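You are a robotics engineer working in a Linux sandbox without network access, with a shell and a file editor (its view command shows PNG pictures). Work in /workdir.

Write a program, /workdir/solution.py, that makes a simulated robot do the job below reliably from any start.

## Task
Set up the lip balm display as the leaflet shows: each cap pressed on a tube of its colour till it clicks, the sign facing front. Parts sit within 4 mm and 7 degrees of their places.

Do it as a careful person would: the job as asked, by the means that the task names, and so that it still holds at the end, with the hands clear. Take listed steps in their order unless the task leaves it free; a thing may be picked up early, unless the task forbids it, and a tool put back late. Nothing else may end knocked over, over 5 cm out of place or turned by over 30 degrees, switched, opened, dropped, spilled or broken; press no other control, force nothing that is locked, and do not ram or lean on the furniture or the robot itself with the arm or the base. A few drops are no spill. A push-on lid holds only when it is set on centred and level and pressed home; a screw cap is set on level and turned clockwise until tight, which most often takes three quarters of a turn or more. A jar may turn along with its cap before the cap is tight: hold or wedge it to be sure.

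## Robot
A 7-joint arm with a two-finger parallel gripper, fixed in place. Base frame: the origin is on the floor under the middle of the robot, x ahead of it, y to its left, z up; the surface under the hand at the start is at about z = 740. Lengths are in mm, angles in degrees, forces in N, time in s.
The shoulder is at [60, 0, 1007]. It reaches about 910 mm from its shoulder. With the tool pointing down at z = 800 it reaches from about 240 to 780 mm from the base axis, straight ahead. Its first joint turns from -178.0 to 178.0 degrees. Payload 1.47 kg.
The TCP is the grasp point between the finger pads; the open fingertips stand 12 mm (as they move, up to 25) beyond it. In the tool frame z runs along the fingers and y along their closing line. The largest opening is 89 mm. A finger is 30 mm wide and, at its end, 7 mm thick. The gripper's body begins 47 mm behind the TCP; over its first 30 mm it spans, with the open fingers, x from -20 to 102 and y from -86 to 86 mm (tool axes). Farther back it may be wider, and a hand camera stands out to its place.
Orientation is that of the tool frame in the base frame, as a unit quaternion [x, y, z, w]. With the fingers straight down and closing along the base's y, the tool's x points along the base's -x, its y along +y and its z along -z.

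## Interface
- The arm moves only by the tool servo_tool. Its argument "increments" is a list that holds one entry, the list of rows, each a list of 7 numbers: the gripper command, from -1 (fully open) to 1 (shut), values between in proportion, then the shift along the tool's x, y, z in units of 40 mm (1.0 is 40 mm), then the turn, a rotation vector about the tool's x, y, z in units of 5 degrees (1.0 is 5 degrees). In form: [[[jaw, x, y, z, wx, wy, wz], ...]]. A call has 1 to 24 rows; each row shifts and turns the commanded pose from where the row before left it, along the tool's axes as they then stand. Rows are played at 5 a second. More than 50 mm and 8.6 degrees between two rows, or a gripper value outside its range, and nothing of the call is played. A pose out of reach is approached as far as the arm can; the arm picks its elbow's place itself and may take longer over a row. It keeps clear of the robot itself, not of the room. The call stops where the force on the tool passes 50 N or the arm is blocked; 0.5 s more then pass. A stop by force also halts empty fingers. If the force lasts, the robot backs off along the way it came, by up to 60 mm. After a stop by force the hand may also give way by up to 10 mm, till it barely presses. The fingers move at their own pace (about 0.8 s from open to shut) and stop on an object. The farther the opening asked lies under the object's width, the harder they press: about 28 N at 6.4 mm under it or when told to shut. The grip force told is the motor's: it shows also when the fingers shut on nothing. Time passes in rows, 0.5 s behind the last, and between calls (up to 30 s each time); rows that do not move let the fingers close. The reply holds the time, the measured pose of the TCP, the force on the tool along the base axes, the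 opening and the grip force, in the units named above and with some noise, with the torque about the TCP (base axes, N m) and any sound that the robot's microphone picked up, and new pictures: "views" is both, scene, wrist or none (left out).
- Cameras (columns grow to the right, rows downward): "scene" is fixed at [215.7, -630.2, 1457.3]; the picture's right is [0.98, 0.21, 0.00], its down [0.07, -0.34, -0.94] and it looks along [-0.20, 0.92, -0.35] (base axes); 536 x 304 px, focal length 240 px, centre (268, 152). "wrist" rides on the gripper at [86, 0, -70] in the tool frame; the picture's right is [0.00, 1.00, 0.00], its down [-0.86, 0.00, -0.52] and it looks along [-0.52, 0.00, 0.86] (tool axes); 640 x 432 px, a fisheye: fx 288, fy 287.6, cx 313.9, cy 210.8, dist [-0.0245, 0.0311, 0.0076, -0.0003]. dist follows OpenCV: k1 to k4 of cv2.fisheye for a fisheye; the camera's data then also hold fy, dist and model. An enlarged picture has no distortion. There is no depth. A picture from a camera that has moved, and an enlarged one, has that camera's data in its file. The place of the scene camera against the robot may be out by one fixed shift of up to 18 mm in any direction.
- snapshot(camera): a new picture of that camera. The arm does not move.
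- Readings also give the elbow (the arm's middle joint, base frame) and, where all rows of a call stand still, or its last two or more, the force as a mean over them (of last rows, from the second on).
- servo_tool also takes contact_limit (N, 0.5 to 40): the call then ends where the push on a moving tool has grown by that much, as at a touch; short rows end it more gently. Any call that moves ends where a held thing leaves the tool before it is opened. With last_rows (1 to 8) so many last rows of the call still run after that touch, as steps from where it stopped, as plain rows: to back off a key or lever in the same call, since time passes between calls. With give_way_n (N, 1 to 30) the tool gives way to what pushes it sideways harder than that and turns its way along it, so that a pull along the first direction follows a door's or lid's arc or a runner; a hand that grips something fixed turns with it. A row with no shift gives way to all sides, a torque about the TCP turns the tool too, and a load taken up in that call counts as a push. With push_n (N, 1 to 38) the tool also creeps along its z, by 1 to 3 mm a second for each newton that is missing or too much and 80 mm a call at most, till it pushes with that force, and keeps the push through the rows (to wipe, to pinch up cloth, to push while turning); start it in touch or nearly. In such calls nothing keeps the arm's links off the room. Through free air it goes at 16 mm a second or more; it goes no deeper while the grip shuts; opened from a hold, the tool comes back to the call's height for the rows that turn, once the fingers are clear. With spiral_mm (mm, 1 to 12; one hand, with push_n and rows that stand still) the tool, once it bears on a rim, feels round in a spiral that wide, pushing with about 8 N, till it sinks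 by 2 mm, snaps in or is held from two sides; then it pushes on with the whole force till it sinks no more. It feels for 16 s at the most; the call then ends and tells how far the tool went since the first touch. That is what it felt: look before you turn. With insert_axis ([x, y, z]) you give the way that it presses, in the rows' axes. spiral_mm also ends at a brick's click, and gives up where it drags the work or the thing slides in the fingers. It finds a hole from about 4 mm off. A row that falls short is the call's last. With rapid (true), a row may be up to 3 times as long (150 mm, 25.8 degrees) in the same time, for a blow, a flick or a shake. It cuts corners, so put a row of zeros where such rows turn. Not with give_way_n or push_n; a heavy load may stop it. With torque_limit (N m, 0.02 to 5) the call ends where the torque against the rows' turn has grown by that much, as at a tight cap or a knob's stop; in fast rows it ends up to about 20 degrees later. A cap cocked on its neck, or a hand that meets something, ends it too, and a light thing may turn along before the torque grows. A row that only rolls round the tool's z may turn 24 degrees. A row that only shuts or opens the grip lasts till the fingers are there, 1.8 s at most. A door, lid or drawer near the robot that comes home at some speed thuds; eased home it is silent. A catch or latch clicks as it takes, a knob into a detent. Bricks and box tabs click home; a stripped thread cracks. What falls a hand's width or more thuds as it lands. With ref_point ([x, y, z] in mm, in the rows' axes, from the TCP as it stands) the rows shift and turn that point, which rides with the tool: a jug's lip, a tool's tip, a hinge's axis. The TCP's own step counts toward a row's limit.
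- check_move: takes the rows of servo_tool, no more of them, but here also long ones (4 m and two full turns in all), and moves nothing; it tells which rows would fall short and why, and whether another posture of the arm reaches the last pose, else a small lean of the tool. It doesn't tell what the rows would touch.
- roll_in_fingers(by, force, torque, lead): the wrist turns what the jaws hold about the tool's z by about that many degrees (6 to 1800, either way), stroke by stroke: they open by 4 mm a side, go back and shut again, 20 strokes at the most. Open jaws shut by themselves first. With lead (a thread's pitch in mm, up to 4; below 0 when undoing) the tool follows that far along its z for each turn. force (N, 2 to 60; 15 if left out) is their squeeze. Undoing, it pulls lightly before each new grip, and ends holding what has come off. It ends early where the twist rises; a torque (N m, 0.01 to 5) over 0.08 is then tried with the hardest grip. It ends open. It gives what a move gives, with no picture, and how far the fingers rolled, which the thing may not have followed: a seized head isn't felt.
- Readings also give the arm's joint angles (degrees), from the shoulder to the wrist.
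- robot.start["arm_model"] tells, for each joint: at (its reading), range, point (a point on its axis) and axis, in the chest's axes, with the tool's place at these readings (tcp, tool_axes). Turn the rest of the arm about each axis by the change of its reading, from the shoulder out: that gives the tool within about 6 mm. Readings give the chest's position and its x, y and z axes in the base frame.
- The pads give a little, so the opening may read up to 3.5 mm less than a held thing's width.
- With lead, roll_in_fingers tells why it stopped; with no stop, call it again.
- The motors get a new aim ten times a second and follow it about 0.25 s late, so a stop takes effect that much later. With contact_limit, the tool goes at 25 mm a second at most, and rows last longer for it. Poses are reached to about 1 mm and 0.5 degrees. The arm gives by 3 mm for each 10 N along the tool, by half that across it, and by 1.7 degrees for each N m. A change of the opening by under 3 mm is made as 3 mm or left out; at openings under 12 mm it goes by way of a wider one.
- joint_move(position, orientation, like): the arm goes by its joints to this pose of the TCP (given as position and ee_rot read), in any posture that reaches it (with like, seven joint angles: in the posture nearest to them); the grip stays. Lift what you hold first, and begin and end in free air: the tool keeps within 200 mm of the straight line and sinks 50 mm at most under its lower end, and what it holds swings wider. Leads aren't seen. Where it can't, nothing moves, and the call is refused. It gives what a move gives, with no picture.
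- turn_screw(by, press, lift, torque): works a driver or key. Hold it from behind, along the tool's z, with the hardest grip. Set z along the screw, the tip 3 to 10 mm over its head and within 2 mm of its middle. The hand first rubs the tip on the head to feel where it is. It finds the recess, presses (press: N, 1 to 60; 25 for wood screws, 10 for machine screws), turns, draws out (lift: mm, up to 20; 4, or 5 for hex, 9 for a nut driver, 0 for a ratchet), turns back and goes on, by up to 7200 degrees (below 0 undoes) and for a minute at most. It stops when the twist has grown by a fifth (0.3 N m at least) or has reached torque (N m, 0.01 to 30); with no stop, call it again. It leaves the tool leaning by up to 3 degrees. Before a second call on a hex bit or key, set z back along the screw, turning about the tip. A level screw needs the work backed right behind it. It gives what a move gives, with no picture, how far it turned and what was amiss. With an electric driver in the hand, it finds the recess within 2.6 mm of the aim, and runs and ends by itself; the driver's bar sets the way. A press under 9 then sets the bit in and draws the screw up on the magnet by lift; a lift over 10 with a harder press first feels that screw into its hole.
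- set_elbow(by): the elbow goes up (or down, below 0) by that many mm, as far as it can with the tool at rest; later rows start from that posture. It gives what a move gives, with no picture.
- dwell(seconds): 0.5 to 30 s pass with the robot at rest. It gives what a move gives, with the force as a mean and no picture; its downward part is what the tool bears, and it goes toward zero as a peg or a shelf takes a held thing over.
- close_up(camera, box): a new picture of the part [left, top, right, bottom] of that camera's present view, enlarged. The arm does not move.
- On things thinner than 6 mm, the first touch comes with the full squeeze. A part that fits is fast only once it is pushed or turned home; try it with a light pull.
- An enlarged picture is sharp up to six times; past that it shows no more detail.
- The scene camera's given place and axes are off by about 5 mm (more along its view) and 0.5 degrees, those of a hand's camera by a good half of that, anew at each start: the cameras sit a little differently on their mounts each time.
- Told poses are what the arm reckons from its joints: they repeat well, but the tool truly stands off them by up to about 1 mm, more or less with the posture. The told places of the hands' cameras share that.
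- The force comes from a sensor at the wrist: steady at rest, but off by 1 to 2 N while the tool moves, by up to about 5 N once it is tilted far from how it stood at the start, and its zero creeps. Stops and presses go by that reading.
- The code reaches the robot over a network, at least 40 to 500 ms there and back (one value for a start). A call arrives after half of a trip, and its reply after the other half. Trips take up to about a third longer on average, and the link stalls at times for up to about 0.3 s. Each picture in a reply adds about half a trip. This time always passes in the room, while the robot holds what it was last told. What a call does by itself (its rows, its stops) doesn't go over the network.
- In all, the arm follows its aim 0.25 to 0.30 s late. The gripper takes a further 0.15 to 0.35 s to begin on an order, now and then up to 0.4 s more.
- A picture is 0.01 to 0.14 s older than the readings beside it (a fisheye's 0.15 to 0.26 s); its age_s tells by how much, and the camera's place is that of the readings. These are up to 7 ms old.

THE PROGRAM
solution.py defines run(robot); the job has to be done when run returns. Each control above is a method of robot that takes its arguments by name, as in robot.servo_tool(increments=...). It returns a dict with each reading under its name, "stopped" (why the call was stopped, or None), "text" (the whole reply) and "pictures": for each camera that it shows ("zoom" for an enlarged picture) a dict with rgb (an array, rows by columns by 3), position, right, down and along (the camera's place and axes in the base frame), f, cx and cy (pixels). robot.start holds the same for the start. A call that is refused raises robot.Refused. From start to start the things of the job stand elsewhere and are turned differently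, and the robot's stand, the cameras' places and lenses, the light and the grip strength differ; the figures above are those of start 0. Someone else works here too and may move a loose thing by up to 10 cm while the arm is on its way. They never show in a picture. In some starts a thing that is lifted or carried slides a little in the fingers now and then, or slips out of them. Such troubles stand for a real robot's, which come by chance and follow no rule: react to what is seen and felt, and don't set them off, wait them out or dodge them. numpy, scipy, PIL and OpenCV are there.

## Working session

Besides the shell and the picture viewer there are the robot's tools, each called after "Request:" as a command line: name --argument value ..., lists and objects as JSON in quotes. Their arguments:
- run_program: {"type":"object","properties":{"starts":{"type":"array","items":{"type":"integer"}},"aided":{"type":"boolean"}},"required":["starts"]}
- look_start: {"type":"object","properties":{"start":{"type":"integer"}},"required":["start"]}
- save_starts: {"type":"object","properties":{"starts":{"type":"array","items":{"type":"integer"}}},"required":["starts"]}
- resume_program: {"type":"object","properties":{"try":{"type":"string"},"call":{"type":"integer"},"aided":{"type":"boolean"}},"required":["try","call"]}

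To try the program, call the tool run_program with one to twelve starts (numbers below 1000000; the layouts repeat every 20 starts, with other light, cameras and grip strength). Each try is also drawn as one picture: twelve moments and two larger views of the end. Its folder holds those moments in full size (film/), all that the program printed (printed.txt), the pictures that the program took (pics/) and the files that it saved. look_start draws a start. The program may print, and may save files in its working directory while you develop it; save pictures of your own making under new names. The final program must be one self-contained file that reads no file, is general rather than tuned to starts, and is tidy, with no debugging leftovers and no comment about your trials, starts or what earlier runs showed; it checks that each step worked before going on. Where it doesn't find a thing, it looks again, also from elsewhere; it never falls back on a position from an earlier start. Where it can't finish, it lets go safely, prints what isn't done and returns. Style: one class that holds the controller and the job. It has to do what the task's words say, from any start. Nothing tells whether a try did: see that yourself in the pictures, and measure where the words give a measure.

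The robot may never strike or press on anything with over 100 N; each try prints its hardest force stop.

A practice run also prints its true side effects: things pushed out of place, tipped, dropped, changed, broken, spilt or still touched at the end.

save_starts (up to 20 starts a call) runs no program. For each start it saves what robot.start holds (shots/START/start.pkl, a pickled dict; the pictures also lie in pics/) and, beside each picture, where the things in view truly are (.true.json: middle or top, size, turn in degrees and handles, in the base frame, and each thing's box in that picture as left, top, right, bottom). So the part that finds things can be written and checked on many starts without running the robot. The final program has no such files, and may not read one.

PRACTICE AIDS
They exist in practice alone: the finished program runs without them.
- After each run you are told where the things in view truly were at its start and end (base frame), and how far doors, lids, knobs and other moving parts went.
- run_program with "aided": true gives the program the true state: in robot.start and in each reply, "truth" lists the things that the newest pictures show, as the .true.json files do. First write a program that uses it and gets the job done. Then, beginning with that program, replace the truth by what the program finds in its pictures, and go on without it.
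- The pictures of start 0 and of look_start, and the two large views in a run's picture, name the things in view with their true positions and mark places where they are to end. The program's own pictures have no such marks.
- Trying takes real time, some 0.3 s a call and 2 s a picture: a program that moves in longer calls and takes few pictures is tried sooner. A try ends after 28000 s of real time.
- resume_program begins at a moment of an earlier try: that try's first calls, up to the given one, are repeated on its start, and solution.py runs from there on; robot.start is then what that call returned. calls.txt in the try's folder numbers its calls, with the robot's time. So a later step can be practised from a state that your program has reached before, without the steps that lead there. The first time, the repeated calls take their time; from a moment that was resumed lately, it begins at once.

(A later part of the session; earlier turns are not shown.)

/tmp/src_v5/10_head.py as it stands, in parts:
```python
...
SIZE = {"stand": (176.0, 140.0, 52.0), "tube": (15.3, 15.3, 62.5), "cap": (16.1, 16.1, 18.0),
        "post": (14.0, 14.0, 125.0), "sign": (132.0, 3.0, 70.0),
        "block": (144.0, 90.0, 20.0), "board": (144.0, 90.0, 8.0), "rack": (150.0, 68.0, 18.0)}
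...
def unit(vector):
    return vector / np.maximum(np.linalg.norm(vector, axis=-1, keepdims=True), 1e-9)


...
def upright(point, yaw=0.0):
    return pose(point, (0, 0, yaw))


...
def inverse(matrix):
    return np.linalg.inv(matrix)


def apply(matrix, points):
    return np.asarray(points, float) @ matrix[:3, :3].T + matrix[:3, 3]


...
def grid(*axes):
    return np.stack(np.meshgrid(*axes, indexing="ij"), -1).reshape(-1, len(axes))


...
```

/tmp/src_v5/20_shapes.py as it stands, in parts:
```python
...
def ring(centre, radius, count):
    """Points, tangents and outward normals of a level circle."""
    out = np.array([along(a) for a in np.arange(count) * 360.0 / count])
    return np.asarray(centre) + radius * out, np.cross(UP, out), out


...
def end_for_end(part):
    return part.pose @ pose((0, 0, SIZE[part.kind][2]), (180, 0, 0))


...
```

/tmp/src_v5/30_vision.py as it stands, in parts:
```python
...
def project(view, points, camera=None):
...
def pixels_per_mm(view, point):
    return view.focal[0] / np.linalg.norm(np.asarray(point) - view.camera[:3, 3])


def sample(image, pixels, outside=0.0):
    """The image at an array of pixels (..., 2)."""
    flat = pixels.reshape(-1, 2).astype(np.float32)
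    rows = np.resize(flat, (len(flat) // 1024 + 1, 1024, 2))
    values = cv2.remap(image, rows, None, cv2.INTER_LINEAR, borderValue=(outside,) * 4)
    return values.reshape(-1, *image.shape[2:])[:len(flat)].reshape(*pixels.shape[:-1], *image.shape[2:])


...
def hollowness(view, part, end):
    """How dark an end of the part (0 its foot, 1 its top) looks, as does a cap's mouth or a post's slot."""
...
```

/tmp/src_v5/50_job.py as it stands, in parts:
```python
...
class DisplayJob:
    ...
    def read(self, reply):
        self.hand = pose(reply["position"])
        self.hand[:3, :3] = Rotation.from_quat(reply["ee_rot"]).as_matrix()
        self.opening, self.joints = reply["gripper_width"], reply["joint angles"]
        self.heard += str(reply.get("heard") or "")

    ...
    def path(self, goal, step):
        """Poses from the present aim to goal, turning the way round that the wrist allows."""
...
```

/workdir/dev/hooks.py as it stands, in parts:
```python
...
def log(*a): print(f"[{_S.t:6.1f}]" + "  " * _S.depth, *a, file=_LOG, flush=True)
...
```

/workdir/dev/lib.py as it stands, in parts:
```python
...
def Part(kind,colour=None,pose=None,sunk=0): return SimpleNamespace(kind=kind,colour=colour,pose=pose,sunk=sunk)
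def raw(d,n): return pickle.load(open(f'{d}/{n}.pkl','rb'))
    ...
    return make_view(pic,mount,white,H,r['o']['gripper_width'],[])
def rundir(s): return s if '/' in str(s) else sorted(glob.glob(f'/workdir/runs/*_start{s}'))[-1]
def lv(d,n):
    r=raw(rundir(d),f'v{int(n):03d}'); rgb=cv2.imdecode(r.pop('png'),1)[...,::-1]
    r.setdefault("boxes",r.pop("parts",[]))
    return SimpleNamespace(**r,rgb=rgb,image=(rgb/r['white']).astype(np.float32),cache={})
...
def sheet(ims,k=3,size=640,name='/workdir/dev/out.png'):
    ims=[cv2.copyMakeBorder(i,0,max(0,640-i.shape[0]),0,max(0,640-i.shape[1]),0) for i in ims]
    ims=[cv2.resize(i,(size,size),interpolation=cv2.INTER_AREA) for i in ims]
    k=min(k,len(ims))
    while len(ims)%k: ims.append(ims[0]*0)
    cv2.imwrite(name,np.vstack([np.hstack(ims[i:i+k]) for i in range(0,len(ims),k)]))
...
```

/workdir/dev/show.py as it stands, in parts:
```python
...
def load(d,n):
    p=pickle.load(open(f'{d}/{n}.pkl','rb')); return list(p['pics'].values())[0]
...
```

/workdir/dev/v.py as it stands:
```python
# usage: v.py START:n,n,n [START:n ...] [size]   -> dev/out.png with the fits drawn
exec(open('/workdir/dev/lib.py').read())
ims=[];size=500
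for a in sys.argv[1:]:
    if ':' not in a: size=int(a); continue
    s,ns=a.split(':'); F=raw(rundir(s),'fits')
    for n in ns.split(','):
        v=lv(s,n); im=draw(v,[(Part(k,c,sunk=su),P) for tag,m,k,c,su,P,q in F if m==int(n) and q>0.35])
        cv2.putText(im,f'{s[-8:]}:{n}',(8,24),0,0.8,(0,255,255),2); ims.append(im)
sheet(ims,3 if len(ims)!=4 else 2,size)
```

```bash
cd /workdir && cat > dev/crop.py <<'E'
# usage: crop.py START:n:x,y,r ... -> enlarged raw crops
exec(open('/workdir/dev/lib.py').read())
ims=[]
for a in sys.argv[1:]:
    s,n,c=a.split(':'); x,y,r=map(int,c.split(',')); v=lv(s,n)
    im=cv2.resize(np.ascontiguousarray(v.rgb[max(y-r,0):y+r,max(x-r,0):x+r,::-1]),(640,640),interpolation=cv2.INTER_CUBIC); ims.append(im)
sheet(ims,3 if len(ims)!=4 else 2,400)
E
python dev/crop.py 96:362:180,150,60 96:363:315,110,60 96:398:325,130,60 96:399:315,135,60
```

```text
(no output)
```

View /workdir/dev/out.png

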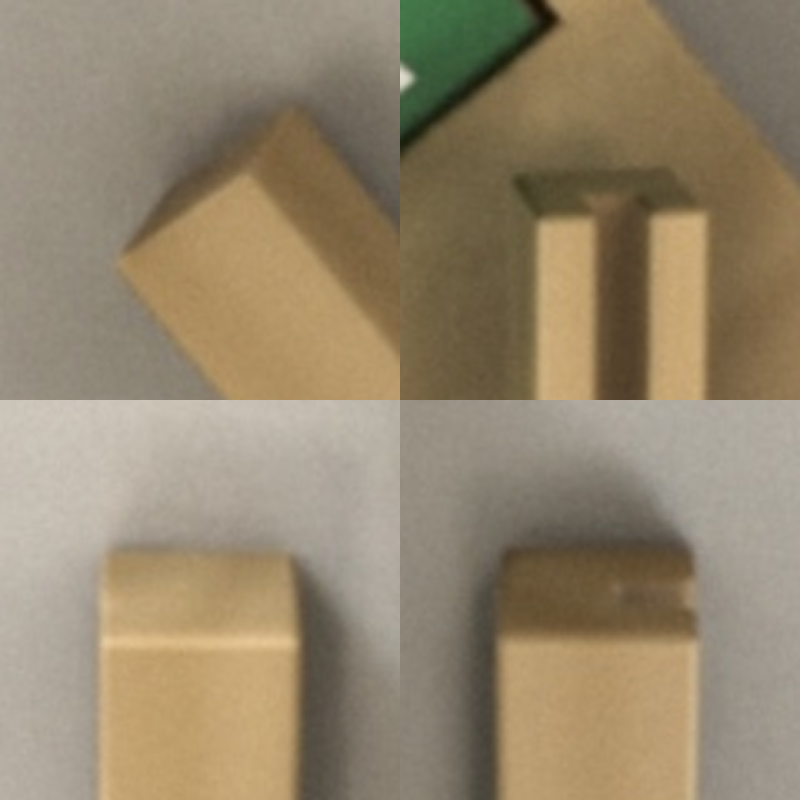

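```bash
cd /workdir && tail -32 runs/040_start96/log.txt | grep -v "contact_limit" | cut -c1-200; echo; for d in runs/03[5-9]* runs/040*; do awk '/> inspect sign/{getline; print FILENAME, $0}' $d/log.txt; done | sed 's/  */ /g' | cut -c1-170
```

```text
[2002.8]     hold v409 sign  [486.1 198.8 898.7] yaw -43.2 lean 0.2 q 0.77 err [-1.  -0.1 -7.3] tilt 0 yaw -43.0
[2002.8]        hold [-11.74   0.18  71.05] -> [-13.22   0.7   78.5 ] turn [ 0.15  0.26 -0.05]
[2002.8]     loc v409 stand  [464.8 179.  740. ] yaw -43.3 lean 0.0 q 0.94 err [-0.2  0.   0. ] tilt 0 yaw -43.0
[2002.8]     > find_hole   call 950
[2068.0]     > release call 994
[2071.7]   > inspect sign call 996
[2071.7]     loc v410 sign  [498.1 217.2 840. ] yaw -43.3 lean 0.2 q 0.64 err [ 0.1 -0.9 -5. ] tilt 0 yaw -43.0
[2071.7] > withdraw  call 997
[2074.2] end cpu 831

runs/035_start75/log.txt [ 606.9] loc v76 sign [333.2 213.8 840. ] yaw 129.6 lean 0.2 q 0.97 err [ 0.2 -0. -0. ] tilt 0 yaw 129.0
runs/036_start76/log.txt [ 806.6] loc v142 sign [499.5 214.9 840. ] yaw -43.6 lean 0.2 q 0.94 
runs/036_start77/log.txt [ 622.4] loc v80 sign [391.2 -99.5 840. ] yaw 109.1 lean 0.5 q 1.00 
runs/036_start79/log.txt [ 697.0] loc v126 sign [323.9 434.8 840. ] yaw -87.3 lean 0.7 q 1.00 
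runs/036_start80/log.txt [ 708.5] loc v85 sign [395.1 285.9 840. ] yaw -142.8 lean 0.3 q 0.98 
runs/036_start81/log.txt [ 679.6] loc v83 sign [ 443.4 -162.1 840. ] yaw 66.4 lean 0.2 q 0.91 
runs/036_start82/log.txt [ 921.1] loc v127 sign [556.7 268.2 840. ] yaw -45.4 lean 0.4 q 1.00 
runs/036_start83/log.txt [ 762.2] loc v114 sign [503.3 469.8 840. ] yaw -27.8 lean 0.4 q 0.96 
runs/036_start84/log.txt [ 612.5] loc v82 sign [419.2 294.4 840. ] yaw 52.0 lean 0.4 q 0.95 
runs/036_start85/log.txt [ 861.8] loc v151 sign [428.2 309.5 840. ] yaw 64.2 lean 0.0 q 0.00 
runs/036_start85/log.txt [ 911.9] loc v157 sign [428.9 308.9 840. ] yaw 64.5 lean 0.1 q 0.96 
runs/038_start78/log.txt [ 849.6] loc v180 sign [427.3 229.1 840. ] yaw 76.1 lean 0.2 q 0.96 err [-1.7 0.3 -0. ] tilt 0 yaw 75.0
runs/039_start86/log.txt [ 692.6] loc v119 sign [ 355.9 -142.5 840. ] yaw -177.1 lean 0.3 q 1.00 
runs/039_start87/log.txt [ 790.0] loc v103 sign [ 428.9 -186.5 840. ] yaw 8.4 lean 0.6 q 1.00 
runs/039_start88/log.txt [ 612.0] loc v77 sign [468.3 226.3 840. ] yaw -108.2 lean 0.4 q 0.98 
runs/039_start89/log.txt [ 636.4] loc v87 sign [457.5 261.8 840. ] yaw 60.0 lean 0.0 q 0.00 
runs/039_start89/log.txt [ 685.6] loc v93 sign [455.9 262.4 840. ] yaw 60.1 lean 0.1 q 1.00 
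runs/039_start90/log.txt [ 662.3] loc v76 sign [309.4 254. 840. ] yaw 81.1 lean 0.4 q 0.98 
runs/039_start91/log.txt [ 634.9] loc v101 sign [ 433.9 -183.9 840. ] yaw 104.7 lean 0.3 q 1.00 
runs/039_start92/log.txt [ 589.3] loc v84 sign [405.9 228.9 840. ] yaw -173.9 lean 0.3 q 1.00 
runs/039_start93/log.txt [ 638.2] loc v98 sign [ 480.2 -146.9 840. ] yaw 166.5 lean 0.2 q 1.00 
runs/039_start94/log.txt [ 711.8] loc v83 sign [462.2 215.8 840. ] yaw -177.7 lean 0.1 q 1.00 
runs/039_start95/log.txt [ 645.1] loc v81 sign [333.9 212.7 840. ] yaw 129.3 lean 0.3 q 1.00 
runs/040_start100/log.txt [ 973.6] loc v188 sign [395.7 287. 840. ] yaw -143.3 lean 0.3 q 0.97 err [ 0.7 0.2 -0. ] tilt 0 yaw -143.0
runs/040_start96/log.txt [2071.7] loc v410 sign [498.1 217.2 840. ] yaw -43.3 lean 0.2 q 0.64 err [ 0.1 -0.9 -5. ] tilt 0 yaw -43.0
runs/040_start97/log.txt [ 917.0] loc v220 sign [390.6 -98.4 840. ] yaw 107.4 lean 0.1 q 1.00 err [-0.3 0.5 -0. ] tilt 0 yaw 108.0
runs/040_start99/log.txt [2816.0] loc v645 sign [323.9 437.2 840. ] yaw -88.0 lean 0.6 q 1.00 err [ 0.9 0.6 -0. ] tilt 0 yaw -87.0
```

```bash
cd /workdir && python dev/v.py 101:114,115,133 96:402,403,405 500; cp dev/out.png dev/out2.png
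```

```text
(no output)
```

View /workdir/dev/out2.png

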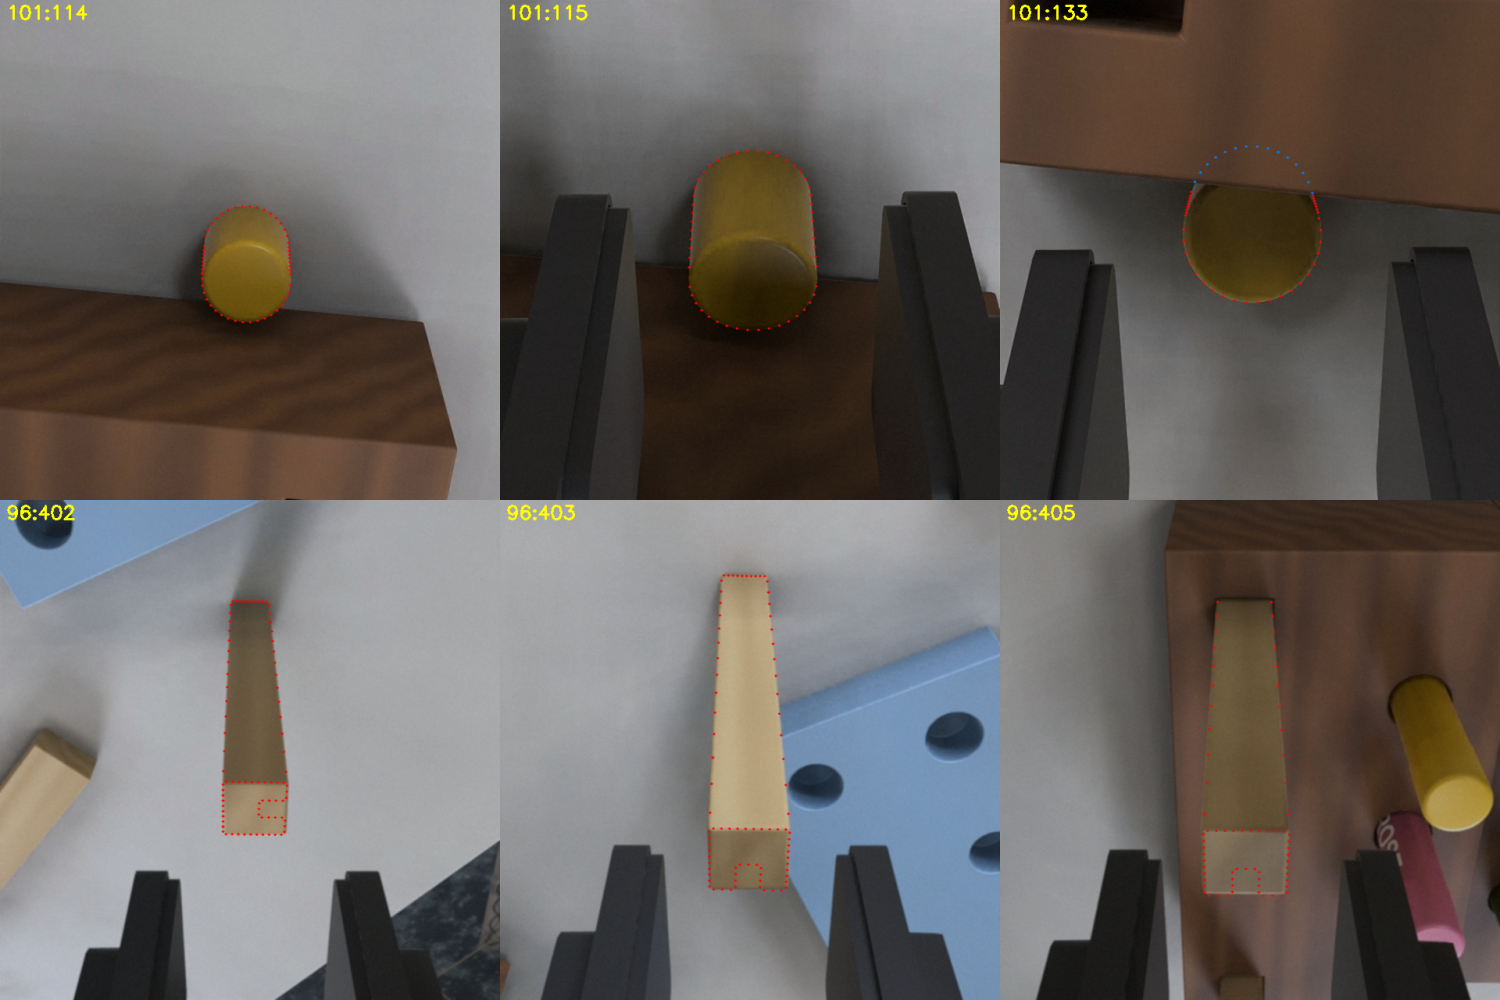

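```bash
cd /workdir && cat > dev/hs.py <<'E'
import re,glob,sys
exec(open('/workdir/dev/lib.py').read())
rows=[]
for d in sorted(glob.glob('runs/0[2-4]*')):
    if not os.path.exists(d+'/log.txt'): continue
    L=open(d+'/log.txt').read().splitlines(); mode=''; k=0
    for i,l in enumerate(L):
        m=re.search(r'> (\w+)',l)
        if m and m.group(1) in('pick','look_at_ends'): mode=m.group(1); k=0
        m=re.search(r'hollowness v(\d+) (\d) ([-\d.]+)',l)
        if m:
            k+=1
            locs=[x for x in L[max(i-8,0):i] if f'loc v{m.group(1)} ' in x]
            if not locs: continue
            best=max(locs,key=lambda x:float(re.search(r' q ([\d.]+)',x).group(1)))
            t=re.search(r'tilt (\d+)',best); w=best.split('loc ')[1].split()
            rows.append((d[5:],mode,k,int(m.group(1)),w[1],w[2] if w[1]=='cap' else '',int(m.group(2)),float(m.group(3)),int(t.group(1)) if t else None))
pickle.dump(rows,open('/tmp/hs.pkl','wb'))
for k in (1,2):
    for tl in (0,180,None):
        h=sorted((r[7],r[0],r[3]) for r in rows if r[1]=='pick' and r[2]==k and r[4]=='cap' and (r[8] is None if tl is None else r[8] is not None and abs(r[8]-tl)<20))
        print(k,tl,len(h),h[:4] if tl==180 else '',h[-6:])
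print([ (r[0],r[3],r[4],r[6],r[7]) for r in rows if r[1]=='look_at_ends'])
E
python dev/hs.py
```

```text
1 0 210  [(0.08, '040_start96', 322), (0.12, '040_start101', 114), (0.13, '040_start101', 227), (0.14, '040_start101', 314), (0.15, '040_start101', 270), (0.16, '040_start101', 361)]
1 180 41 [(-0.25, '040_start98', 156), (-0.2, '040_start98', 225), (0.13, '030_start66', 398), (0.14, '030_start66', 344)] [(0.66, '021_start40', 181), (0.66, '022_start48', 193), (0.67, '040_start99', 445), (0.71, '021_start40', 82), (0.75, '022_start45', 207), (0.76, '022_start45', 204)]
1 None 118  [(-0.22, '036_start83', 91), (-0.19, '036_start76', 127), (-0.17, '039_start93', 75), (-0.14, '036_start84', 59), (0.45, '036_start85', 105), (0.58, '036_start85', 102)]
2 0 204  [(0.37, '040_start101', 383), (0.4, '040_start101', 271), (0.41, '040_start101', 315), (0.45, '040_start101', 362), (0.46, '040_start101', 228), (0.55, '040_start101', 115)]
2 180 9 [(0.0, '040_start98', 157), (0.0, '040_start98', 226), (0.53, '034_start71', 306), (0.62, '022_start48', 197)] [(0.62, '022_start48', 197), (0.65, '040_start99', 446), (0.66, '022_start45', 208), (0.67, '040_start99', 442), (0.72, '034_start72', 311), (0.74, '040_start96', 244)]
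2 None 117  [(0.0, '039_start93', 76), (0.07, '036_start84', 40), (0.08, '036_start76', 128), (0.24, '036_start77', 58), (0.26, '036_start84', 60), (0.63, '036_start85', 106)]
[('022_start47', 324, 'cap', 0, 0.53), ('022_start47', 325, 'cap', 1, 0.66), ('022_start47', 330, 'cap', 0, 0.66), ('022_start47', 331, 'cap', 1, 0.46), ('022_start48', 200, 'cap', 0, 0.62), ('022_start48', 201, 'cap', 1, 0.34), ('028_start60', 240, 'post', 0, 0.25), ('028_start63', 71, 'post', 0, 0.27), ('028_start63', 72, 'post', 1, 0.13), ('029_start60', 76, 'post', 0, 0.16), ('029_start60', 77, 'post', 1, 0.08), ('029_start60', 82, 'post', 0, 0.13), ('029_start60', 83, 'post', 1, 0.1), ('029_start61', 72, 'post', 0, 0.14), ('029_start61', 73, 'post', 1, 0.07), ('029_start61', 122, 'post', 0, 0.07), ('029_start61', 123, 'post', 1, 0.11), ('030_start66', 211, 'cap', 0, 0.57), ('030_start66', 212, 'cap', 1, 0.73), ('030_start66', 216, 'cap', 0, 0.73), ('030_start66', 217, 'cap', 1, 0.57), ('030_start66', 221, 'cap', 0, 0.72), ('030_start66', 222, 'cap', 1, 0.57), ('030_start66', 226, 'cap', 0, 0.73), ('030_start66', 227, 'cap', 1, 0.57), ('030_start66', 256, 'cap', 0, 0.58), ('030_start66', 257, 'cap', 1, 0.73), ('030_start66', 261, 'cap', 0, 0.73), ('030_start66', 262, 'cap', 1, 0.56), ('030_start66', 266, 'cap', 0, 0.73), ('030_start66', 267, 'cap', 1, 0.57), ('030_start66', 271, 'cap', 0, 0.73), ('030_start66', 272, 'cap', 1, 0.57), ('033_start65', 173, 'cap', 0, 0.17), ('033_start65', 174, 'cap', 1, 0.43), ('033_start65', 215, 'cap', 0, 0.65), ('033_start65', 216, 'cap', 1, 0.5), ('033_start68', 118, 'cap', 0, 0.42), ('033_start68', 119, 'cap', 1, 0.56), ('033_start68', 124, 'cap', 0, 0.82), ('033_start68', 125, 'cap', 1, 0.25), ('033_start68', 130, 'cap', 0, 0.7), ('033_start68', 131, 'cap',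 1, 0.32), ('034_start69', 507, 'cap', 0, 0.55), ('034_start69', 508, 'cap', 1, 0.51), ('034_start69', 513, 'cap', 0, 0.65), ('034_start69', 514, 'cap', 1, 0.19), ('034_start69', 609, 'post', 0, 0.37), ('034_start69', 610, 'post', 1, 0.06), ('034_start69', 641, 'post', 0, 0.12), ('034_start69', 642, 'post', 1, 0.07), ('034_start69', 647, 'post', 0, 0.26), ('034_start69', 648, 'post', 1, 0.08), ('034_start70', 189, 'cap', 0, 0.75), ('034_start70', 190, 'cap', 1, 0.48), ('034_start70', 232, 'cap', 0, 0.41), ('034_start70', 233, 'cap', 1, 0.55), ('034_start71', 309, 'cap', 0, 0.64), ('034_start71', 310, 'cap', 1, 0.5), ('034_start71', 315, 'cap', 0, 0.54), ('034_start71', 316, 'cap', 1, 0.5), ('034_start73', 461, 'cap', 0, 0.55), ('034_start73', 462, 'cap', 1, 0.46), ('034_start73', 467, 'cap', 0, 0.08), ('034_start73', 468, 'cap', 1, 0.71), ('034_start74', 564, 'cap', 0, 0.77), ('034_start74', 565, 'cap', 1, 0.14), ('034_start74', 570, 'cap', 0, 0.59), ('034_start74', 571, 'cap', 1, 0.44), ('034_start74', 576, 'cap', 0, 0.6), ('034_start74', 577, 'cap', 1, 0.33), ('036_start82', 68, 'cap', 0, 0.85), ('036_start82', 69, 'cap', 1, 0.11), ('036_start82', 74, 'cap', 0, 0.76), ('036_start82', 75, 'cap', 1, 0.24), ('036_start85', 109, 'cap', 0, 0.54), ('036_start85', 110, 'cap', 1, 0.53), ('040_start101', 77, 'cap', 0, 0.66), ('040_start101', 78, 'cap', 1, 0.32), ('040_start96', 247, 'cap', 0, 0.53), ('040_start96', 248, 'cap', 1, 0.5), ('040_start96', 362, 'post', 0, 0.1), ('040_start96', 363, 'post', 1, 0.1), ('040_start96', 398, 'post', 0, 0.11), ('040_start96', 399, 'post', 1, 0.09), ('040_start98', 105, 'cap', 0, -0.0), ('040_start98', 106, 'cap', 1, 0.2), ('040_start98', 352, 'cap', 0, 0.04), ('040_start99', 449, 'cap', 0, 0.72), ('040_start99', 450, 'cap', 1, 0.4), ('040_start99',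 592, 'cap', 0, 0.77), ('040_start99', 593, 'cap', 1, 0.12), ('040_start99', 598, 'cap', 0, 0.67), ('040_start99', 599, 'cap', 1, 0.35)]
```

```bash
cd /workdir && awk '/DROPPED/{f=1} f' runs/040_start98/log.txt | cut -c1-200 | grep -v "q 0.[0-5]" | sed -n 1,75p; python dev/v.py 98:105,106,107,108,109,156 500
```

```text
[ 265.6]     DROPPED cap [540.4 174.8 817. ] yaw -48.8 lean 0.1
[ 265.6]     !! dropped on purpose
[ 265.6]   !! dropped on purpose
[ 265.6] > get_clear call 184
[ 269.2]   > unwind call 186
[ 273.8] > do_step honey cap of the back row  call 188
[ 273.8]   > find_stand call 188
[ 275.8]     loc v72 stand  [477.7 217.7 740. ] yaw 75.2 lean 0.0 q 0.96 err [0.7 1.7 0. ] tilt 0 yaw 75.0
[ 279.7]   > inspect honey cap of the back row call 191
[ 279.7]     loc v73 cap honey [490.6 260.2 821. ] yaw 75.2 lean 0.1 q 0.64 err [15.6 43.2 -0. ] tilt 0 yaw 177.0
[ 279.7]   > take_stock call 192
[ 282.8]     loc v76 tube mint [452.7 450.7 745. ] yaw 0.0 lean 0.0 q 0.94 err [0.7 0.7 0.3] tilt 0 yaw -111.0
[ 282.8]     loc v74 block blue [438.9 468.  740. ] yaw 39.2 lean 0.0 q 0.92 
[ 282.8]     loc v76 tube rose [491.5 482.4 745. ] yaw 2.7 lean 0.0 q 0.94 err [0.5 0.4 0.3] tilt 0 yaw -11.0
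[ 282.8]     loc v76 tube honey [462.3 517.9 745. ] yaw -0.5 lean 0.0 q 0.98 err [0.3 0.9 0.3] tilt 0 yaw -61.0
[ 282.8]     loc v75 cap mint [669.9 139.3 748. ] yaw -0.5 lean 0.0 q 0.96 err [ 0.9  0.3 -0. ] tilt 0 yaw 127.0
[ 282.8]     loc v74 board wood [644.4  91.5 740. ] yaw 37.4 lean 0.0 q 0.96 
[ 282.8]     loc v75 cap rose [697.7 102.7 748. ] yaw -4.8 lean 0.0 q 1.00 err [ 1.7 -0.3 -0. ] tilt 0 yaw 127.0
[ 282.8]     loc v75 cap honey [657.7  72.4 748. ] yaw -1.0 lean 0.0 q 0.73 err [ 1.7 -0.6 -0. ] tilt 0 yaw 127.0
[ 282.8]     loc v75 post  [714.8 220.6 744. ] yaw -41.9 lean 0.0 q 0.94 err [ 0.8 -0.4  0.5] tilt 0 yaw -44.0
[ 282.8]     loc v80 post  [717.3 221.7 744. ] yaw -41.8 lean 0.0 q 1.00 err [3.3 0.7 0.5] tilt 0 yaw -44.0
[ 282.8]     loc v74 rack wood [744.2 215.  740. ] yaw 136.1 lean 0.0 q 0.75 
[ 282.8]     loc v75 sign  [755.1 220.7 746. ] yaw -43.4 lean 7.4 q 0.61 err [-2.6 -2.2 -0.3] tilt 4 yaw -44.0
[ 282.8]     loc v82 sign  [760.6 225.4 746. ] yaw -43.6 lean 4.2 q 0.95 err [ 1.4  1.3 -0.1] tilt 4 yaw -44.0
[ 282.8]     loc v84 sign  [759.3 222.8 746. ] yaw -44.5 lean 3.8 q 0.64 err [-0.3 -1.4 -0.1] tilt 4 yaw -44.0
[ 282.8]     loc v85 sign  [757.5 224.5 746. ] yaw -43.1 lean 6.5 q 0.87 err [-0.4  0.9 -0.2] tilt 4 yaw -44.0
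[ 282.8]     loc v86 sign  [759.  224.8 746. ] yaw -43.5 lean 5.3 q 0.80 err [ 0.4  0.9 -0.2] tilt 4 yaw -44.0
[ 282.8]     loc v87 sign  [757.4 224.8 746. ] yaw -43.1 lean 4.2 q 0.73 err [-1.7  0.5 -0.1] tilt 4 yaw -44.0
[ 295.8]     loc v90 cap honey [657.3  72.7 748. ] yaw -1.2 lean 0.0 q 0.77 err [ 1.3 -0.3 -0. ] tilt 0 yaw 127.0
[ 295.8]     loc v95 post  [758.2 179.6 744. ] yaw -135.6 lean 0.0 q 0.87 err [1.2 0.6 0.5] tilt 0 yaw -134.0
[ 295.8]     loc v95 post  [714.7 221.  744. ] yaw -42.6 lean 0.0 q 0.80 err [0.7 0.  0.5] tilt 0 yaw -44.0
[ 295.8]     loc v94 sign  [760.5 224.8 746. ] yaw -43.9 lean 3.9 q 0.95 err [ 1.1  0.7 -0.1] tilt 4 yaw -44.0
[ 295.8]     loc v90 cap honey [649.3  77.8 756.1] yaw 149.0 lean 90.0 q 0.98 err [0.6 0.4 0.1] tilt 90 yaw -122.0
[ 295.8]     loc v90 cap honey [762.9 190.6 766.1] yaw -71.5 lean 90.0 q 0.74 err [91.  60.2  9. ] tilt 0 yaw 127.0
[ 295.8]     loc v93 cap honey [701.4 476.3 748. ] yaw 144.9 lean 90.0 q 0.66 err [ 25.1 342.4  -9. ] tilt 0 yaw 127.0
[ 295.8]     loc v96 post  [570.9  83.4 746.4] yaw 4.8 lean 78.9 q 0.80 err [-95.3 -99.2 -47.5] tilt 0 yaw -44.0
[ 295.8]     loc v89 post  [486.8 246.5 854.9] yaw -95.1 lean 157.8 q 0.61 err [-227.5   49.1   -8.9] tilt 0 yaw -44.0
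[ 335.8]     loc v102 post  [713.6 221.  744. ] yaw -44.9 lean 0.0 q 0.97 err [-0.4  0.   0.5] tilt 0 yaw -44.0
[ 335.8]     loc v99 cap honey [648.7  77.9 756.1] yaw 149.1 lean 90.0 q 0.85 err [-0.   0.5  0.1] tilt 90 yaw -122.0
[ 335.8]   > stand_up cap call 224
[ 335.8]     > free_spots call 224
[ 335.8]       > unwind call 224
[ 351.3]     > look_at_ends cap call 230
[ 354.0]       loc v105 cap honey [648.5  78.2 756. ] yaw -31.6 lean 90.0 q 1.00 err [-0.1  0.9  0. ] tilt 90 yaw -122.0
[ 354.0]       hollowness v105 0 -0.0
[ 360.7]       loc v106 cap honey [648.6  78.2 756.1] yaw 148.5 lean 90.0 q 1.00 err [-0.1  0.9  0.1] tilt 90 yaw -122.0
[ 360.7]       hollowness v106 1 0.2
[ 360.7]     > pick cap   call 235
[ 360.7]       grip [652.  76. 778.] roll 39 pitch 10*-1 open 25.1 cost 0.0 strain 10.4
[ 360.7]       > unwind call 235
[ 369.8]       loc v107 cap honey [633.5  87.4 756.1] yaw -31.1 lean 90.0 q 0.97 err [0.3 0.8 0.1] tilt 90 yaw -122.0
[ 369.8]       grip [652.  76. 778.] roll 38 pitch 10*-1 open 25.100000000000005 cost 0.0 strain 10.7
[ 372.6]       loc v108 cap honey [633.5  87.4 756. ] yaw -31.7 lean 90.0 q 1.00 err [0.1 0.7 0. ] tilt 90 yaw -122.0
[ 377.1]       call 243 {'contact_limit': 5.0} p [652.2, 76.2, 778.5] F [-0.1, 0.3, -0.1] w 25.2 q7 32.1 |  | 
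[ 379.9]     set_down 123 strain 3.6 [507.4  25.2 742.2] yaw 83.5 lean 16.0 roll -82 pitch 64*1
[ 395.8]     call 249 {'contact_limit': 5.0} p [506.3, 10.1, 793.9] F [0.6, 0.2, -1.5] w 15.9 q7 -153.8 |  | 
[ 397.4]     call 250 {'contact_limit': 5.0} p [506.4, 10.1, 774.0] F [0.7, 0.3, -1.6] w 15.9 q7 -155.6 |  | 
[ 399.3]     call 251 {'contact_limit': 3} p [506.2, 10.1, 770.4] F [0.9, 0.4, -0.8] w 15.9 q7 -156.0 | row 7: touch | 
[ 399.3]     > release call 251
[ 402.5]   > pick cap  call 253
[ 402.5]     grip [508.  28. 770.] roll -5 pitch 0*0 open 25.1 cost 0.0 strain 0.0
[ 409.6]     !! the cap is not where it was
[ 409.6]   !! the cap is not where it was
[ 409.6] > get_clear call 256
[ 411.8]   > unwind call 258
[ 415.2] > do_step honey cap of the back row  call 260
[ 415.2]   > find_stand call 260
[ 417.6]     loc v110 stand  [477.5 217.6 739.8] yaw 75.2 lean 0.0 q 0.98 err [ 0.5  1.6 -0.2] tilt 0 yaw 75.0
[ 421.7]   > inspect honey cap of the back row call 263
[ 421.7]   > take_stock call 264
[ 421.7]     > unwind call 264
[ 427.7]     loc v114 tube mint [452.6 450.9 745. ] yaw 0.0 lean 0.0 q 0.95 err [0.6 0.9 0.3] tilt 0 yaw -111.0
[ 427.7]     loc v112 block blue [438.5 469.6 740. ] yaw 39.4 lean 0.0 q 0.92 
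[ 427.7]     loc v114 tube rose [491.4 482.7 745. ] yaw -2.5 lean 0.0 q 0.94 err [0.4 0.7 0.3] tilt 0 yaw -11.0
[ 427.7]     loc v114 tube honey [462.1 518.2 745. ] yaw -0.1 lean 0.0 q 0.98 err [0.1 1.2 0.3] tilt 0 yaw -61.0
```

View /workdir/dev/out.png

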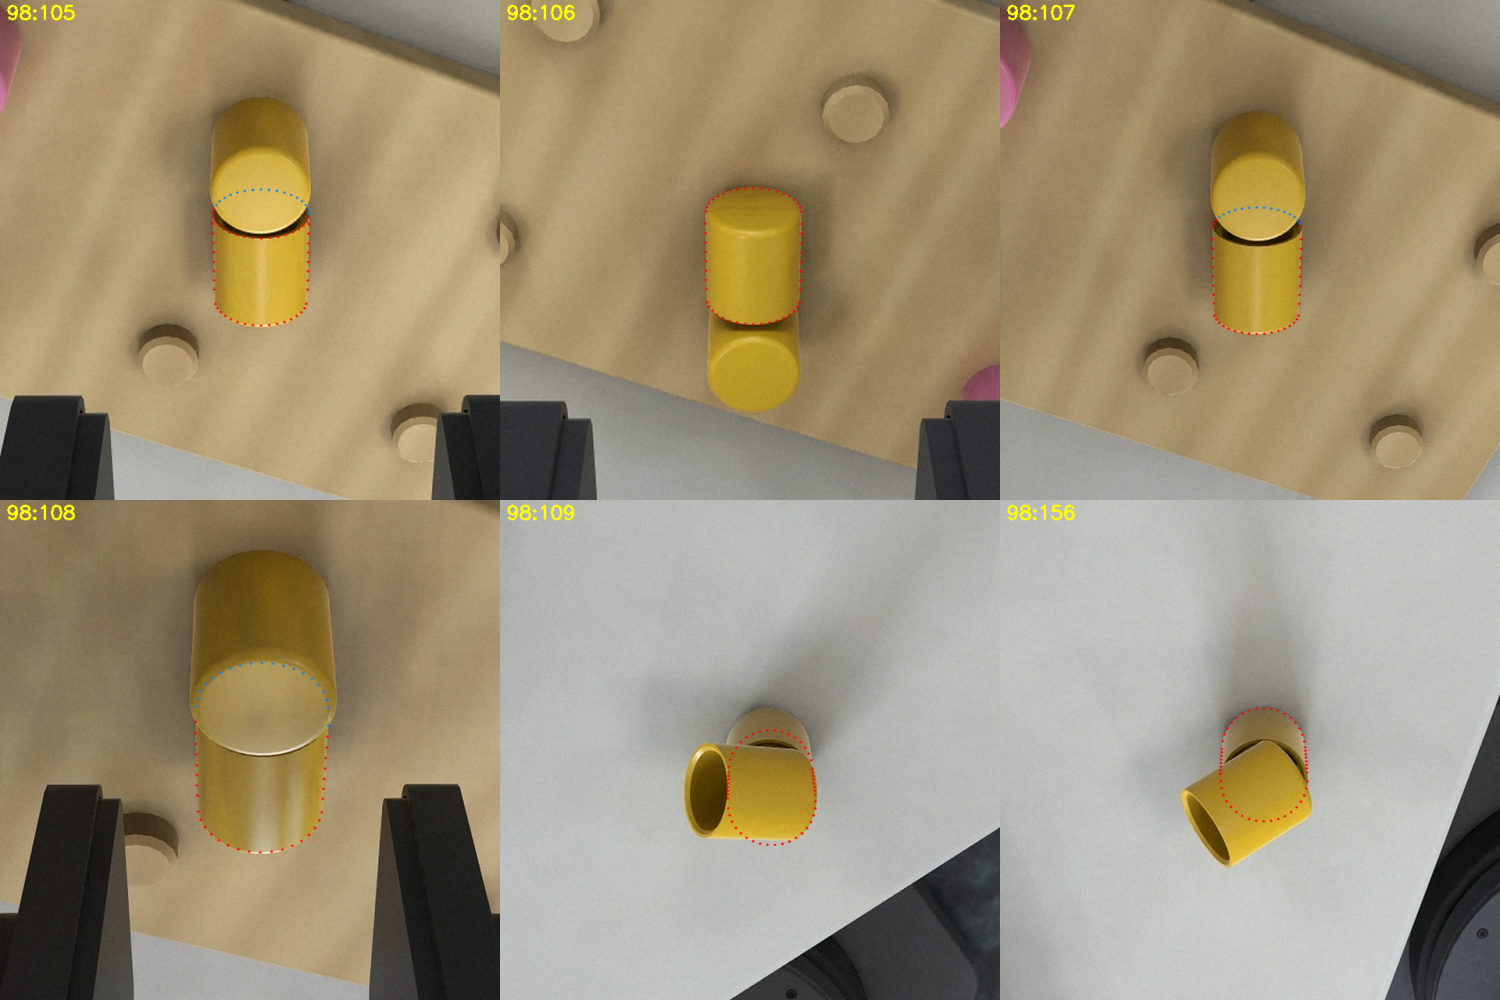

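```bash
cd /workdir && cat > dev/ends.py <<'E'
exec(open('/workdir/dev/lib.py').read())
rows=pickle.load(open('/tmp/hs.pkl','rb')); data=[]
for r in rows:
    if r[1]!='look_at_ends' and not (r[2]==1 and r[7]>0.05): continue
    if r[0]=='030_start66' and r[3]>217: continue
    d='/workdir/runs/'+r[0]; F=[f for f in raw(d,'fits') if f[1]==r[3] and f[2]==r[4]]
    v=lv(d,r[3]); best=None
    for f in F:
        p=Part(f[2],f[3],f[5]); h=hollowness(v,p,r[6])
        if abs(h-r[7])<0.03 and (best is None or f[6]>best[0]): best=(f[6],p)
    if best: data.append((r,best[1],d))
pickle.dump(data,open('/tmp/ends.pkl','wb'))
for kind,mode,name in (('cap','look_at_ends','out'),('post','look_at_ends','out2'),('cap','pick','out3')):
    ims=[]
    for r,p,d in data:
        if p.kind!=kind or r[1]!=mode: continue
        v=lv(d,r[3]); c=apply(p.pose,(0,0,r[6]*SIZE[kind][2])); x,y=project(v,c); R=int(15*pixels_per_mm(v,c))
        im=cv2.resize(cv2.getRectSubPix(np.ascontiguousarray(v.rgb[...,::-1]),(2*R,2*R),(float(x),float(y))),(160,160),interpolation=cv2.INTER_CUBIC)
        cv2.putText(im,f'{r[0][-2:]}:{r[3]} e{r[6]} {r[7]}',(2,12),0,0.42,(0,0,255),1); ims.append(im)
    k=10 if kind=='cap' else 6
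    while len(ims)%k: ims.append(ims[0]*0)
    cv2.imwrite(f'dev/{name}.png',np.vstack([np.hstack(ims[i:i+k]) for i in range(0,len(ims),k)]))
E
python dev/ends.py
```

```text
/workdir/src/30_vision.py:269: RuntimeWarning: invalid value encountered in scalar divide
  return 1 - np.percentile(face, 8) / np.percentile(face, 70)
/workdir/src/30_vision.py:268: RuntimeWarning: invalid value encountered in scalar divide
  return 1 - np.median(face) / np.median(flank)
```

View /workdir/dev/out.png

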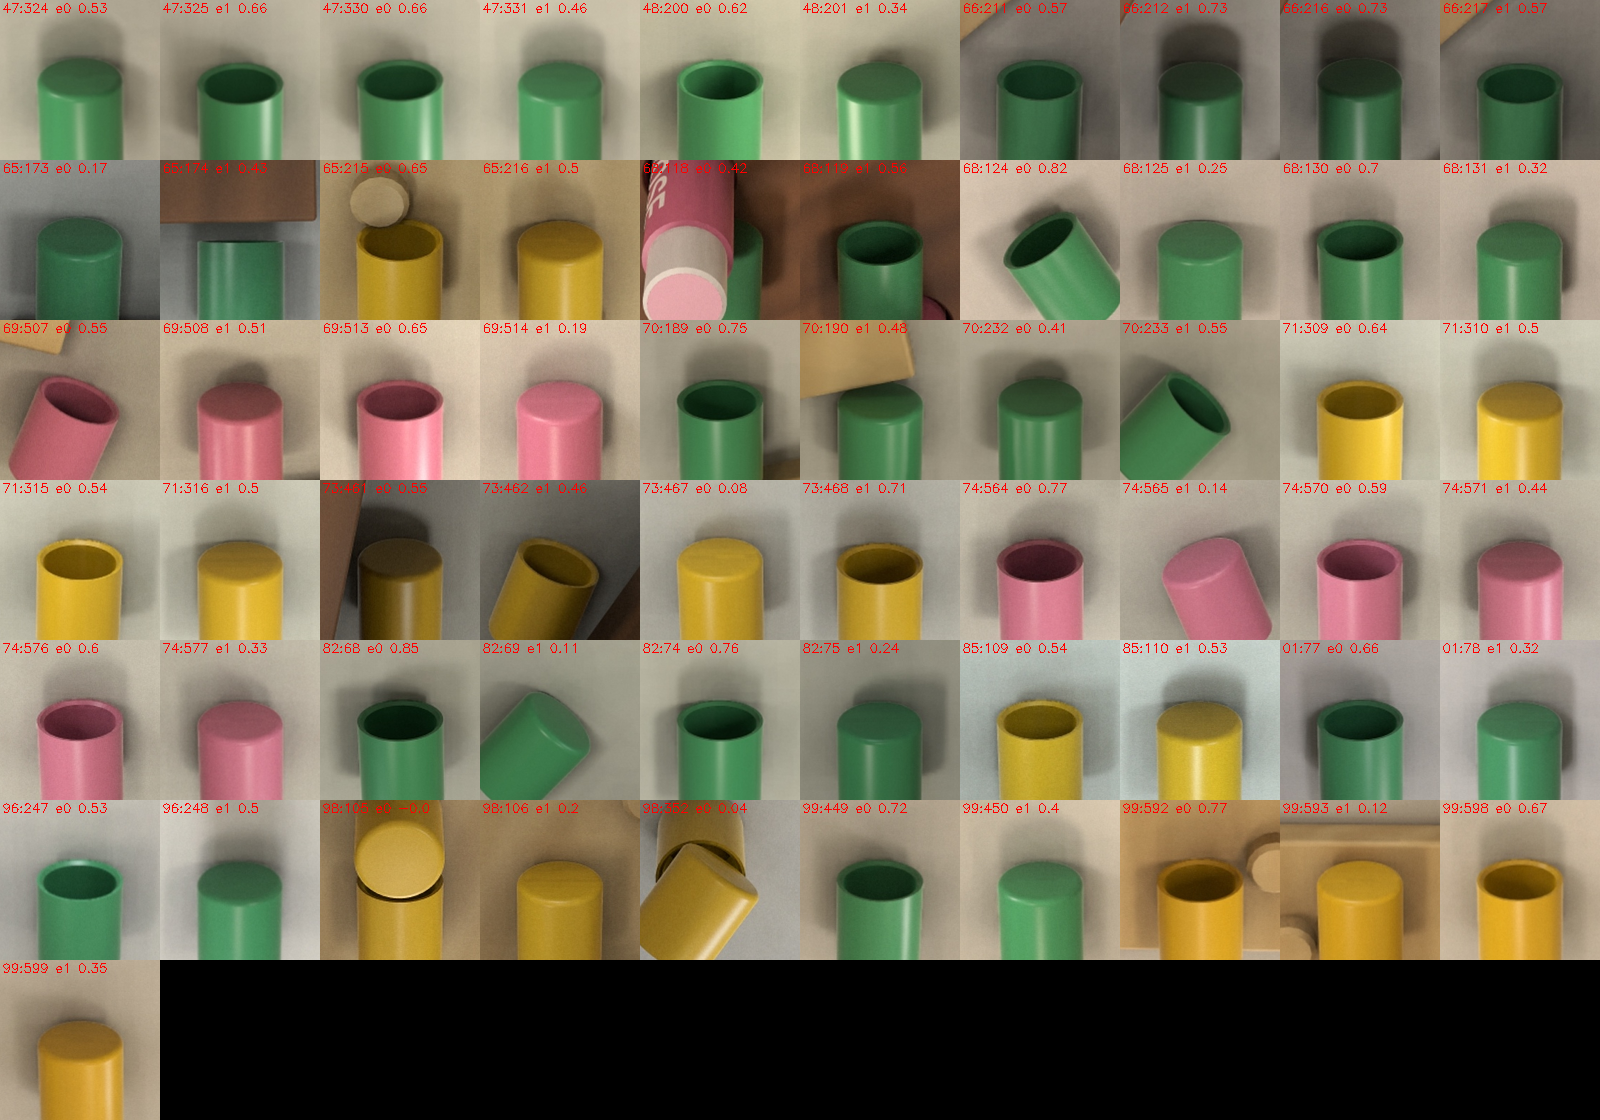

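View /workdir/dev/out2.png

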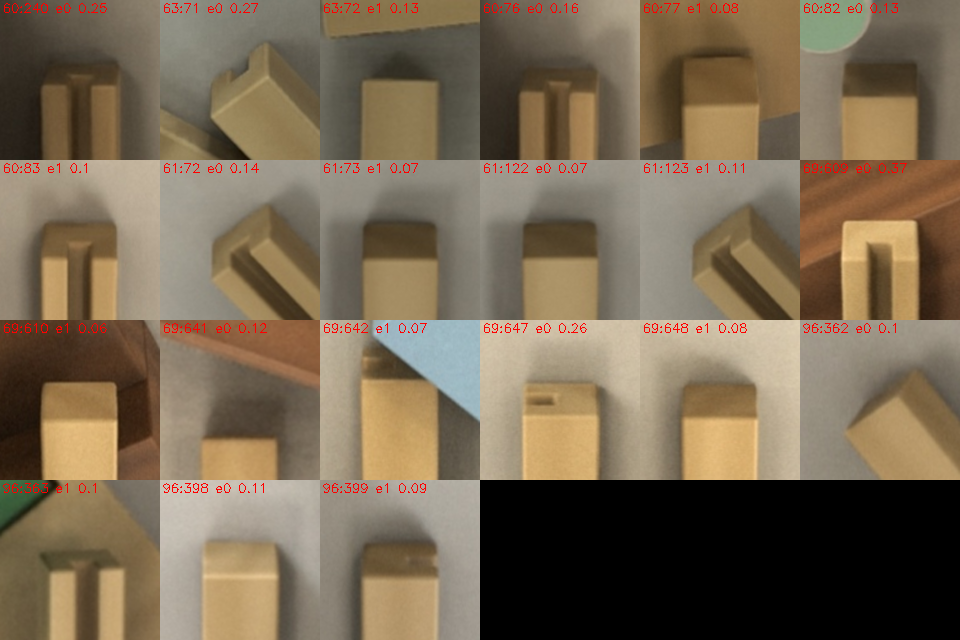

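```bash
cd /workdir && cat > dev/ends2.py <<'E'
exec(open('/workdir/dev/lib.py').read())
data=pickle.load(open('/tmp/ends.pkl','rb'))
def brightness(view,place,pts): return np.log(sample(view.image,project(view,apply(place,pts))).mean(-1)+0.02)
def hol(view,part,end):
    top=SIZE[part.kind][2]
    place=end_for_end(part) if end==(part.kind=='cap') else part.pose
    if part.kind=='cap':
        return np.median(brightness(view,place,ring((0,0,0),7.3,24)[0])-brightness(view,place,ring((0,0,0),5.3,24)[0]))
    out=[]
    for roll in range(0,360,90):
        P=place@upright((0,0,0),roll); eye=apply(inverse(P),view.camera[:3,3]); e=unit(eye-(7,0,top))
        for line,seen in ((grid(np.linspace(2,6,5),[0],[top]),e[2]>0.15),(grid([7],[0],top-np.linspace(4,40,7)),e[0]>0.2)):
            if not seen: out.append(0); continue
            l,m,r=[np.median(brightness(view,P,line+(0,y,0))) for y in (-4.2,0,4.2)]
            out.append(abs(m-np.clip(m,min(l,r),max(l,r))))
    return np.round(out,2)
for mode in ('look_at_ends','pick'):
  for kind in ('cap','post'):
    o=[]
    for r,p,d in data:
        if p.kind==kind and r[1]==mode:
            h=hol(lv(d,r[3]),p,r[6])
            if kind=='post': print(r[0][-2:],r[3],r[7],h.max(),h)
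            else: o.append(f'{r[0][-2:]}:{r[3]} {r[7]}>{h:.2f}')
    print(' | '.join(o))
E
python dev/ends2.py
```

```text
47:324 0.53>0.01 | 47:325 0.66>0.26 | 47:330 0.66>0.47 | 47:331 0.46>0.12 | 48:200 0.62>0.49 | 48:201 0.34>0.03 | 66:211 0.57>0.43 | 66:212 0.73>0.06 | 66:216 0.73>0.08 | 66:217 0.57>0.27 | 65:173 0.17>0.05 | 65:174 0.43>0.04 | 65:215 0.65>0.34 | 65:216 0.5>0.08 | 68:118 0.42>0.04 | 68:119 0.56>0.03 | 68:124 0.82>0.66 | 68:125 0.25>0.07 | 68:130 0.7>0.42 | 68:131 0.32>0.05 | 69:507 0.55>0.20 | 69:508 0.51>0.10 | 69:513 0.65>0.34 | 69:514 0.19>-0.03 | 70:189 0.75>0.51 | 70:190 0.48>0.17 | 70:232 0.41>0.05 | 70:233 0.55>0.44 | 71:309 0.64>0.47 | 71:310 0.5>0.12 | 71:315 0.54>0.57 | 71:316 0.5>0.08 | 73:461 0.55>0.02 | 73:462 0.46>-0.04 | 73:467 0.08>-0.01 | 73:468 0.71>0.08 | 74:564 0.77>0.40 | 74:565 0.14>0.02 | 74:570 0.59>0.36 | 74:571 0.44>0.08 | 74:576 0.6>0.40 | 74:577 0.33>0.04 | 82:68 0.85>0.83 | 82:69 0.11>0.02 | 82:74 0.76>0.43 | 82:75 0.24>0.07 | 85:109 0.54>0.48 | 85:110 0.53>0.08 | 01:77 0.66>0.42 | 01:78 0.32>0.09 | 96:247 0.53>0.66 | 96:248 0.5>0.13 | 98:105 -0.0>-0.88 | 98:106 0.2>0.02 | 98:352 0.04>-0.02 | 99:449 0.72>0.51 | 99:450 0.4>0.11 | 99:592 0.77>0.36 | 99:593 0.12>-0.03 | 99:598 0.67>0.50 | 99:599 0.35>0.05
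60 240 0.25 0.55 [0.   0.   0.   0.   0.46 0.55 0.   0.  ]
63 71 0.27 0.12 [0.12 0.   0.   0.   0.   0.01 0.   0.04]
63 72 0.13 0.02 [0.   0.   0.   0.   0.   0.02 0.   0.  ]
60 76 0.16 0.56 [0.   0.   0.   0.   0.12 0.56 0.05 0.  ]
60 77 0.08 0.02 [0.   0.   0.   0.   0.   0.02 0.01 0.  ]
60 82 0.13 0.02 [0.01 0.   0.   0.   0.   0.02 0.   0.  ]
60 83 0.1 0.58 [0.   0.   0.01 0.   0.07 0.58 0.   0.  ]
61 72 0.14 0.92 [0.   0.   0.   0.   0.27 0.92 0.02 0.05]
61 73 0.07 0.02 [0.02 0.   0.   0.   0.   0.01 0.   0.  ]
61 122 0.07 0.01 [0.   0.   0.   0.   0.   0.01 0.   0.  ]
61 123 0.11 0.94 [0.   0.   0.   0.   0.19 0.94 0.   0.02]
69 609 0.37 0.8 [0.01 0.   0.02 0.   0.48 0.8  0.   0.  ]
69 610 0.06 0.01 [0.   0.   0.   0.   0.   0.01 0.   0.  ]
69 641 0.12 0.03 [0.   0.   0.   0.   0.   0.03 0.   0.  ]
69 642 0.07 0.03 [0.01 0.   0.   0.   0.   0.03 0.   0.  ]
69 647 0.26 0.27 [0.   0.   0.27 0.   0.01 0.05 0.   0.  ]
69 648 0.08 0.02 [0.01 0.   0.   0.   0.   0.02 0.   0.  ]
96 362 0.1 0.0 [0. 0. 0. 0. 0. 0. 0. 0.]
96 363 0.1 0.91 [0.   0.   0.   0.   0.19 0.91 0.   0.  ]
96 398 0.11 0.05 [0.03 0.   0.   0.   0.05 0.03 0.   0.  ]
96 399 0.09 0.06 [0.01 0.   0.01 0.   0.   0.06 0.05 0.  ]

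40:82 0.71>0.83 | 40:85 0.44>0.77 | 40:106 0.55>0.69 | 40:109 0.53>1.13 | 40:133 0.66>0.93 | 40:136 0.55>1.14 | 40:159 0.66>0.90 | 40:162 0.5>1.14 | 40:181 0.66>0.89 | 40:184 0.45>0.78 | 45:204 0.76>1.08 | 45:207 0.75>1.18 | 48:193 0.66>0.55 | 48:196 0.56>0.87 | 71:302 0.56>0.90 | 71:305 0.57>0.97 | 72:307 0.57>0.46 | 72:310 0.6>0.46 | 85:102 0.58>0.84 | 85:105 0.45>0.78 | 01:114 0.12>-0.01 | 01:227 0.13>-0.01 | 01:270 0.15>-0.02 | 01:314 0.14>-0.01 | 01:361 0.16>-0.02 | 96:240 0.59>0.84 | 96:243 0.59>0.93 | 96:322 0.08>-0.03 | 99:438 0.58>0.77 | 99:441 0.62>0.57 | 99:445 0.67>0.95
```

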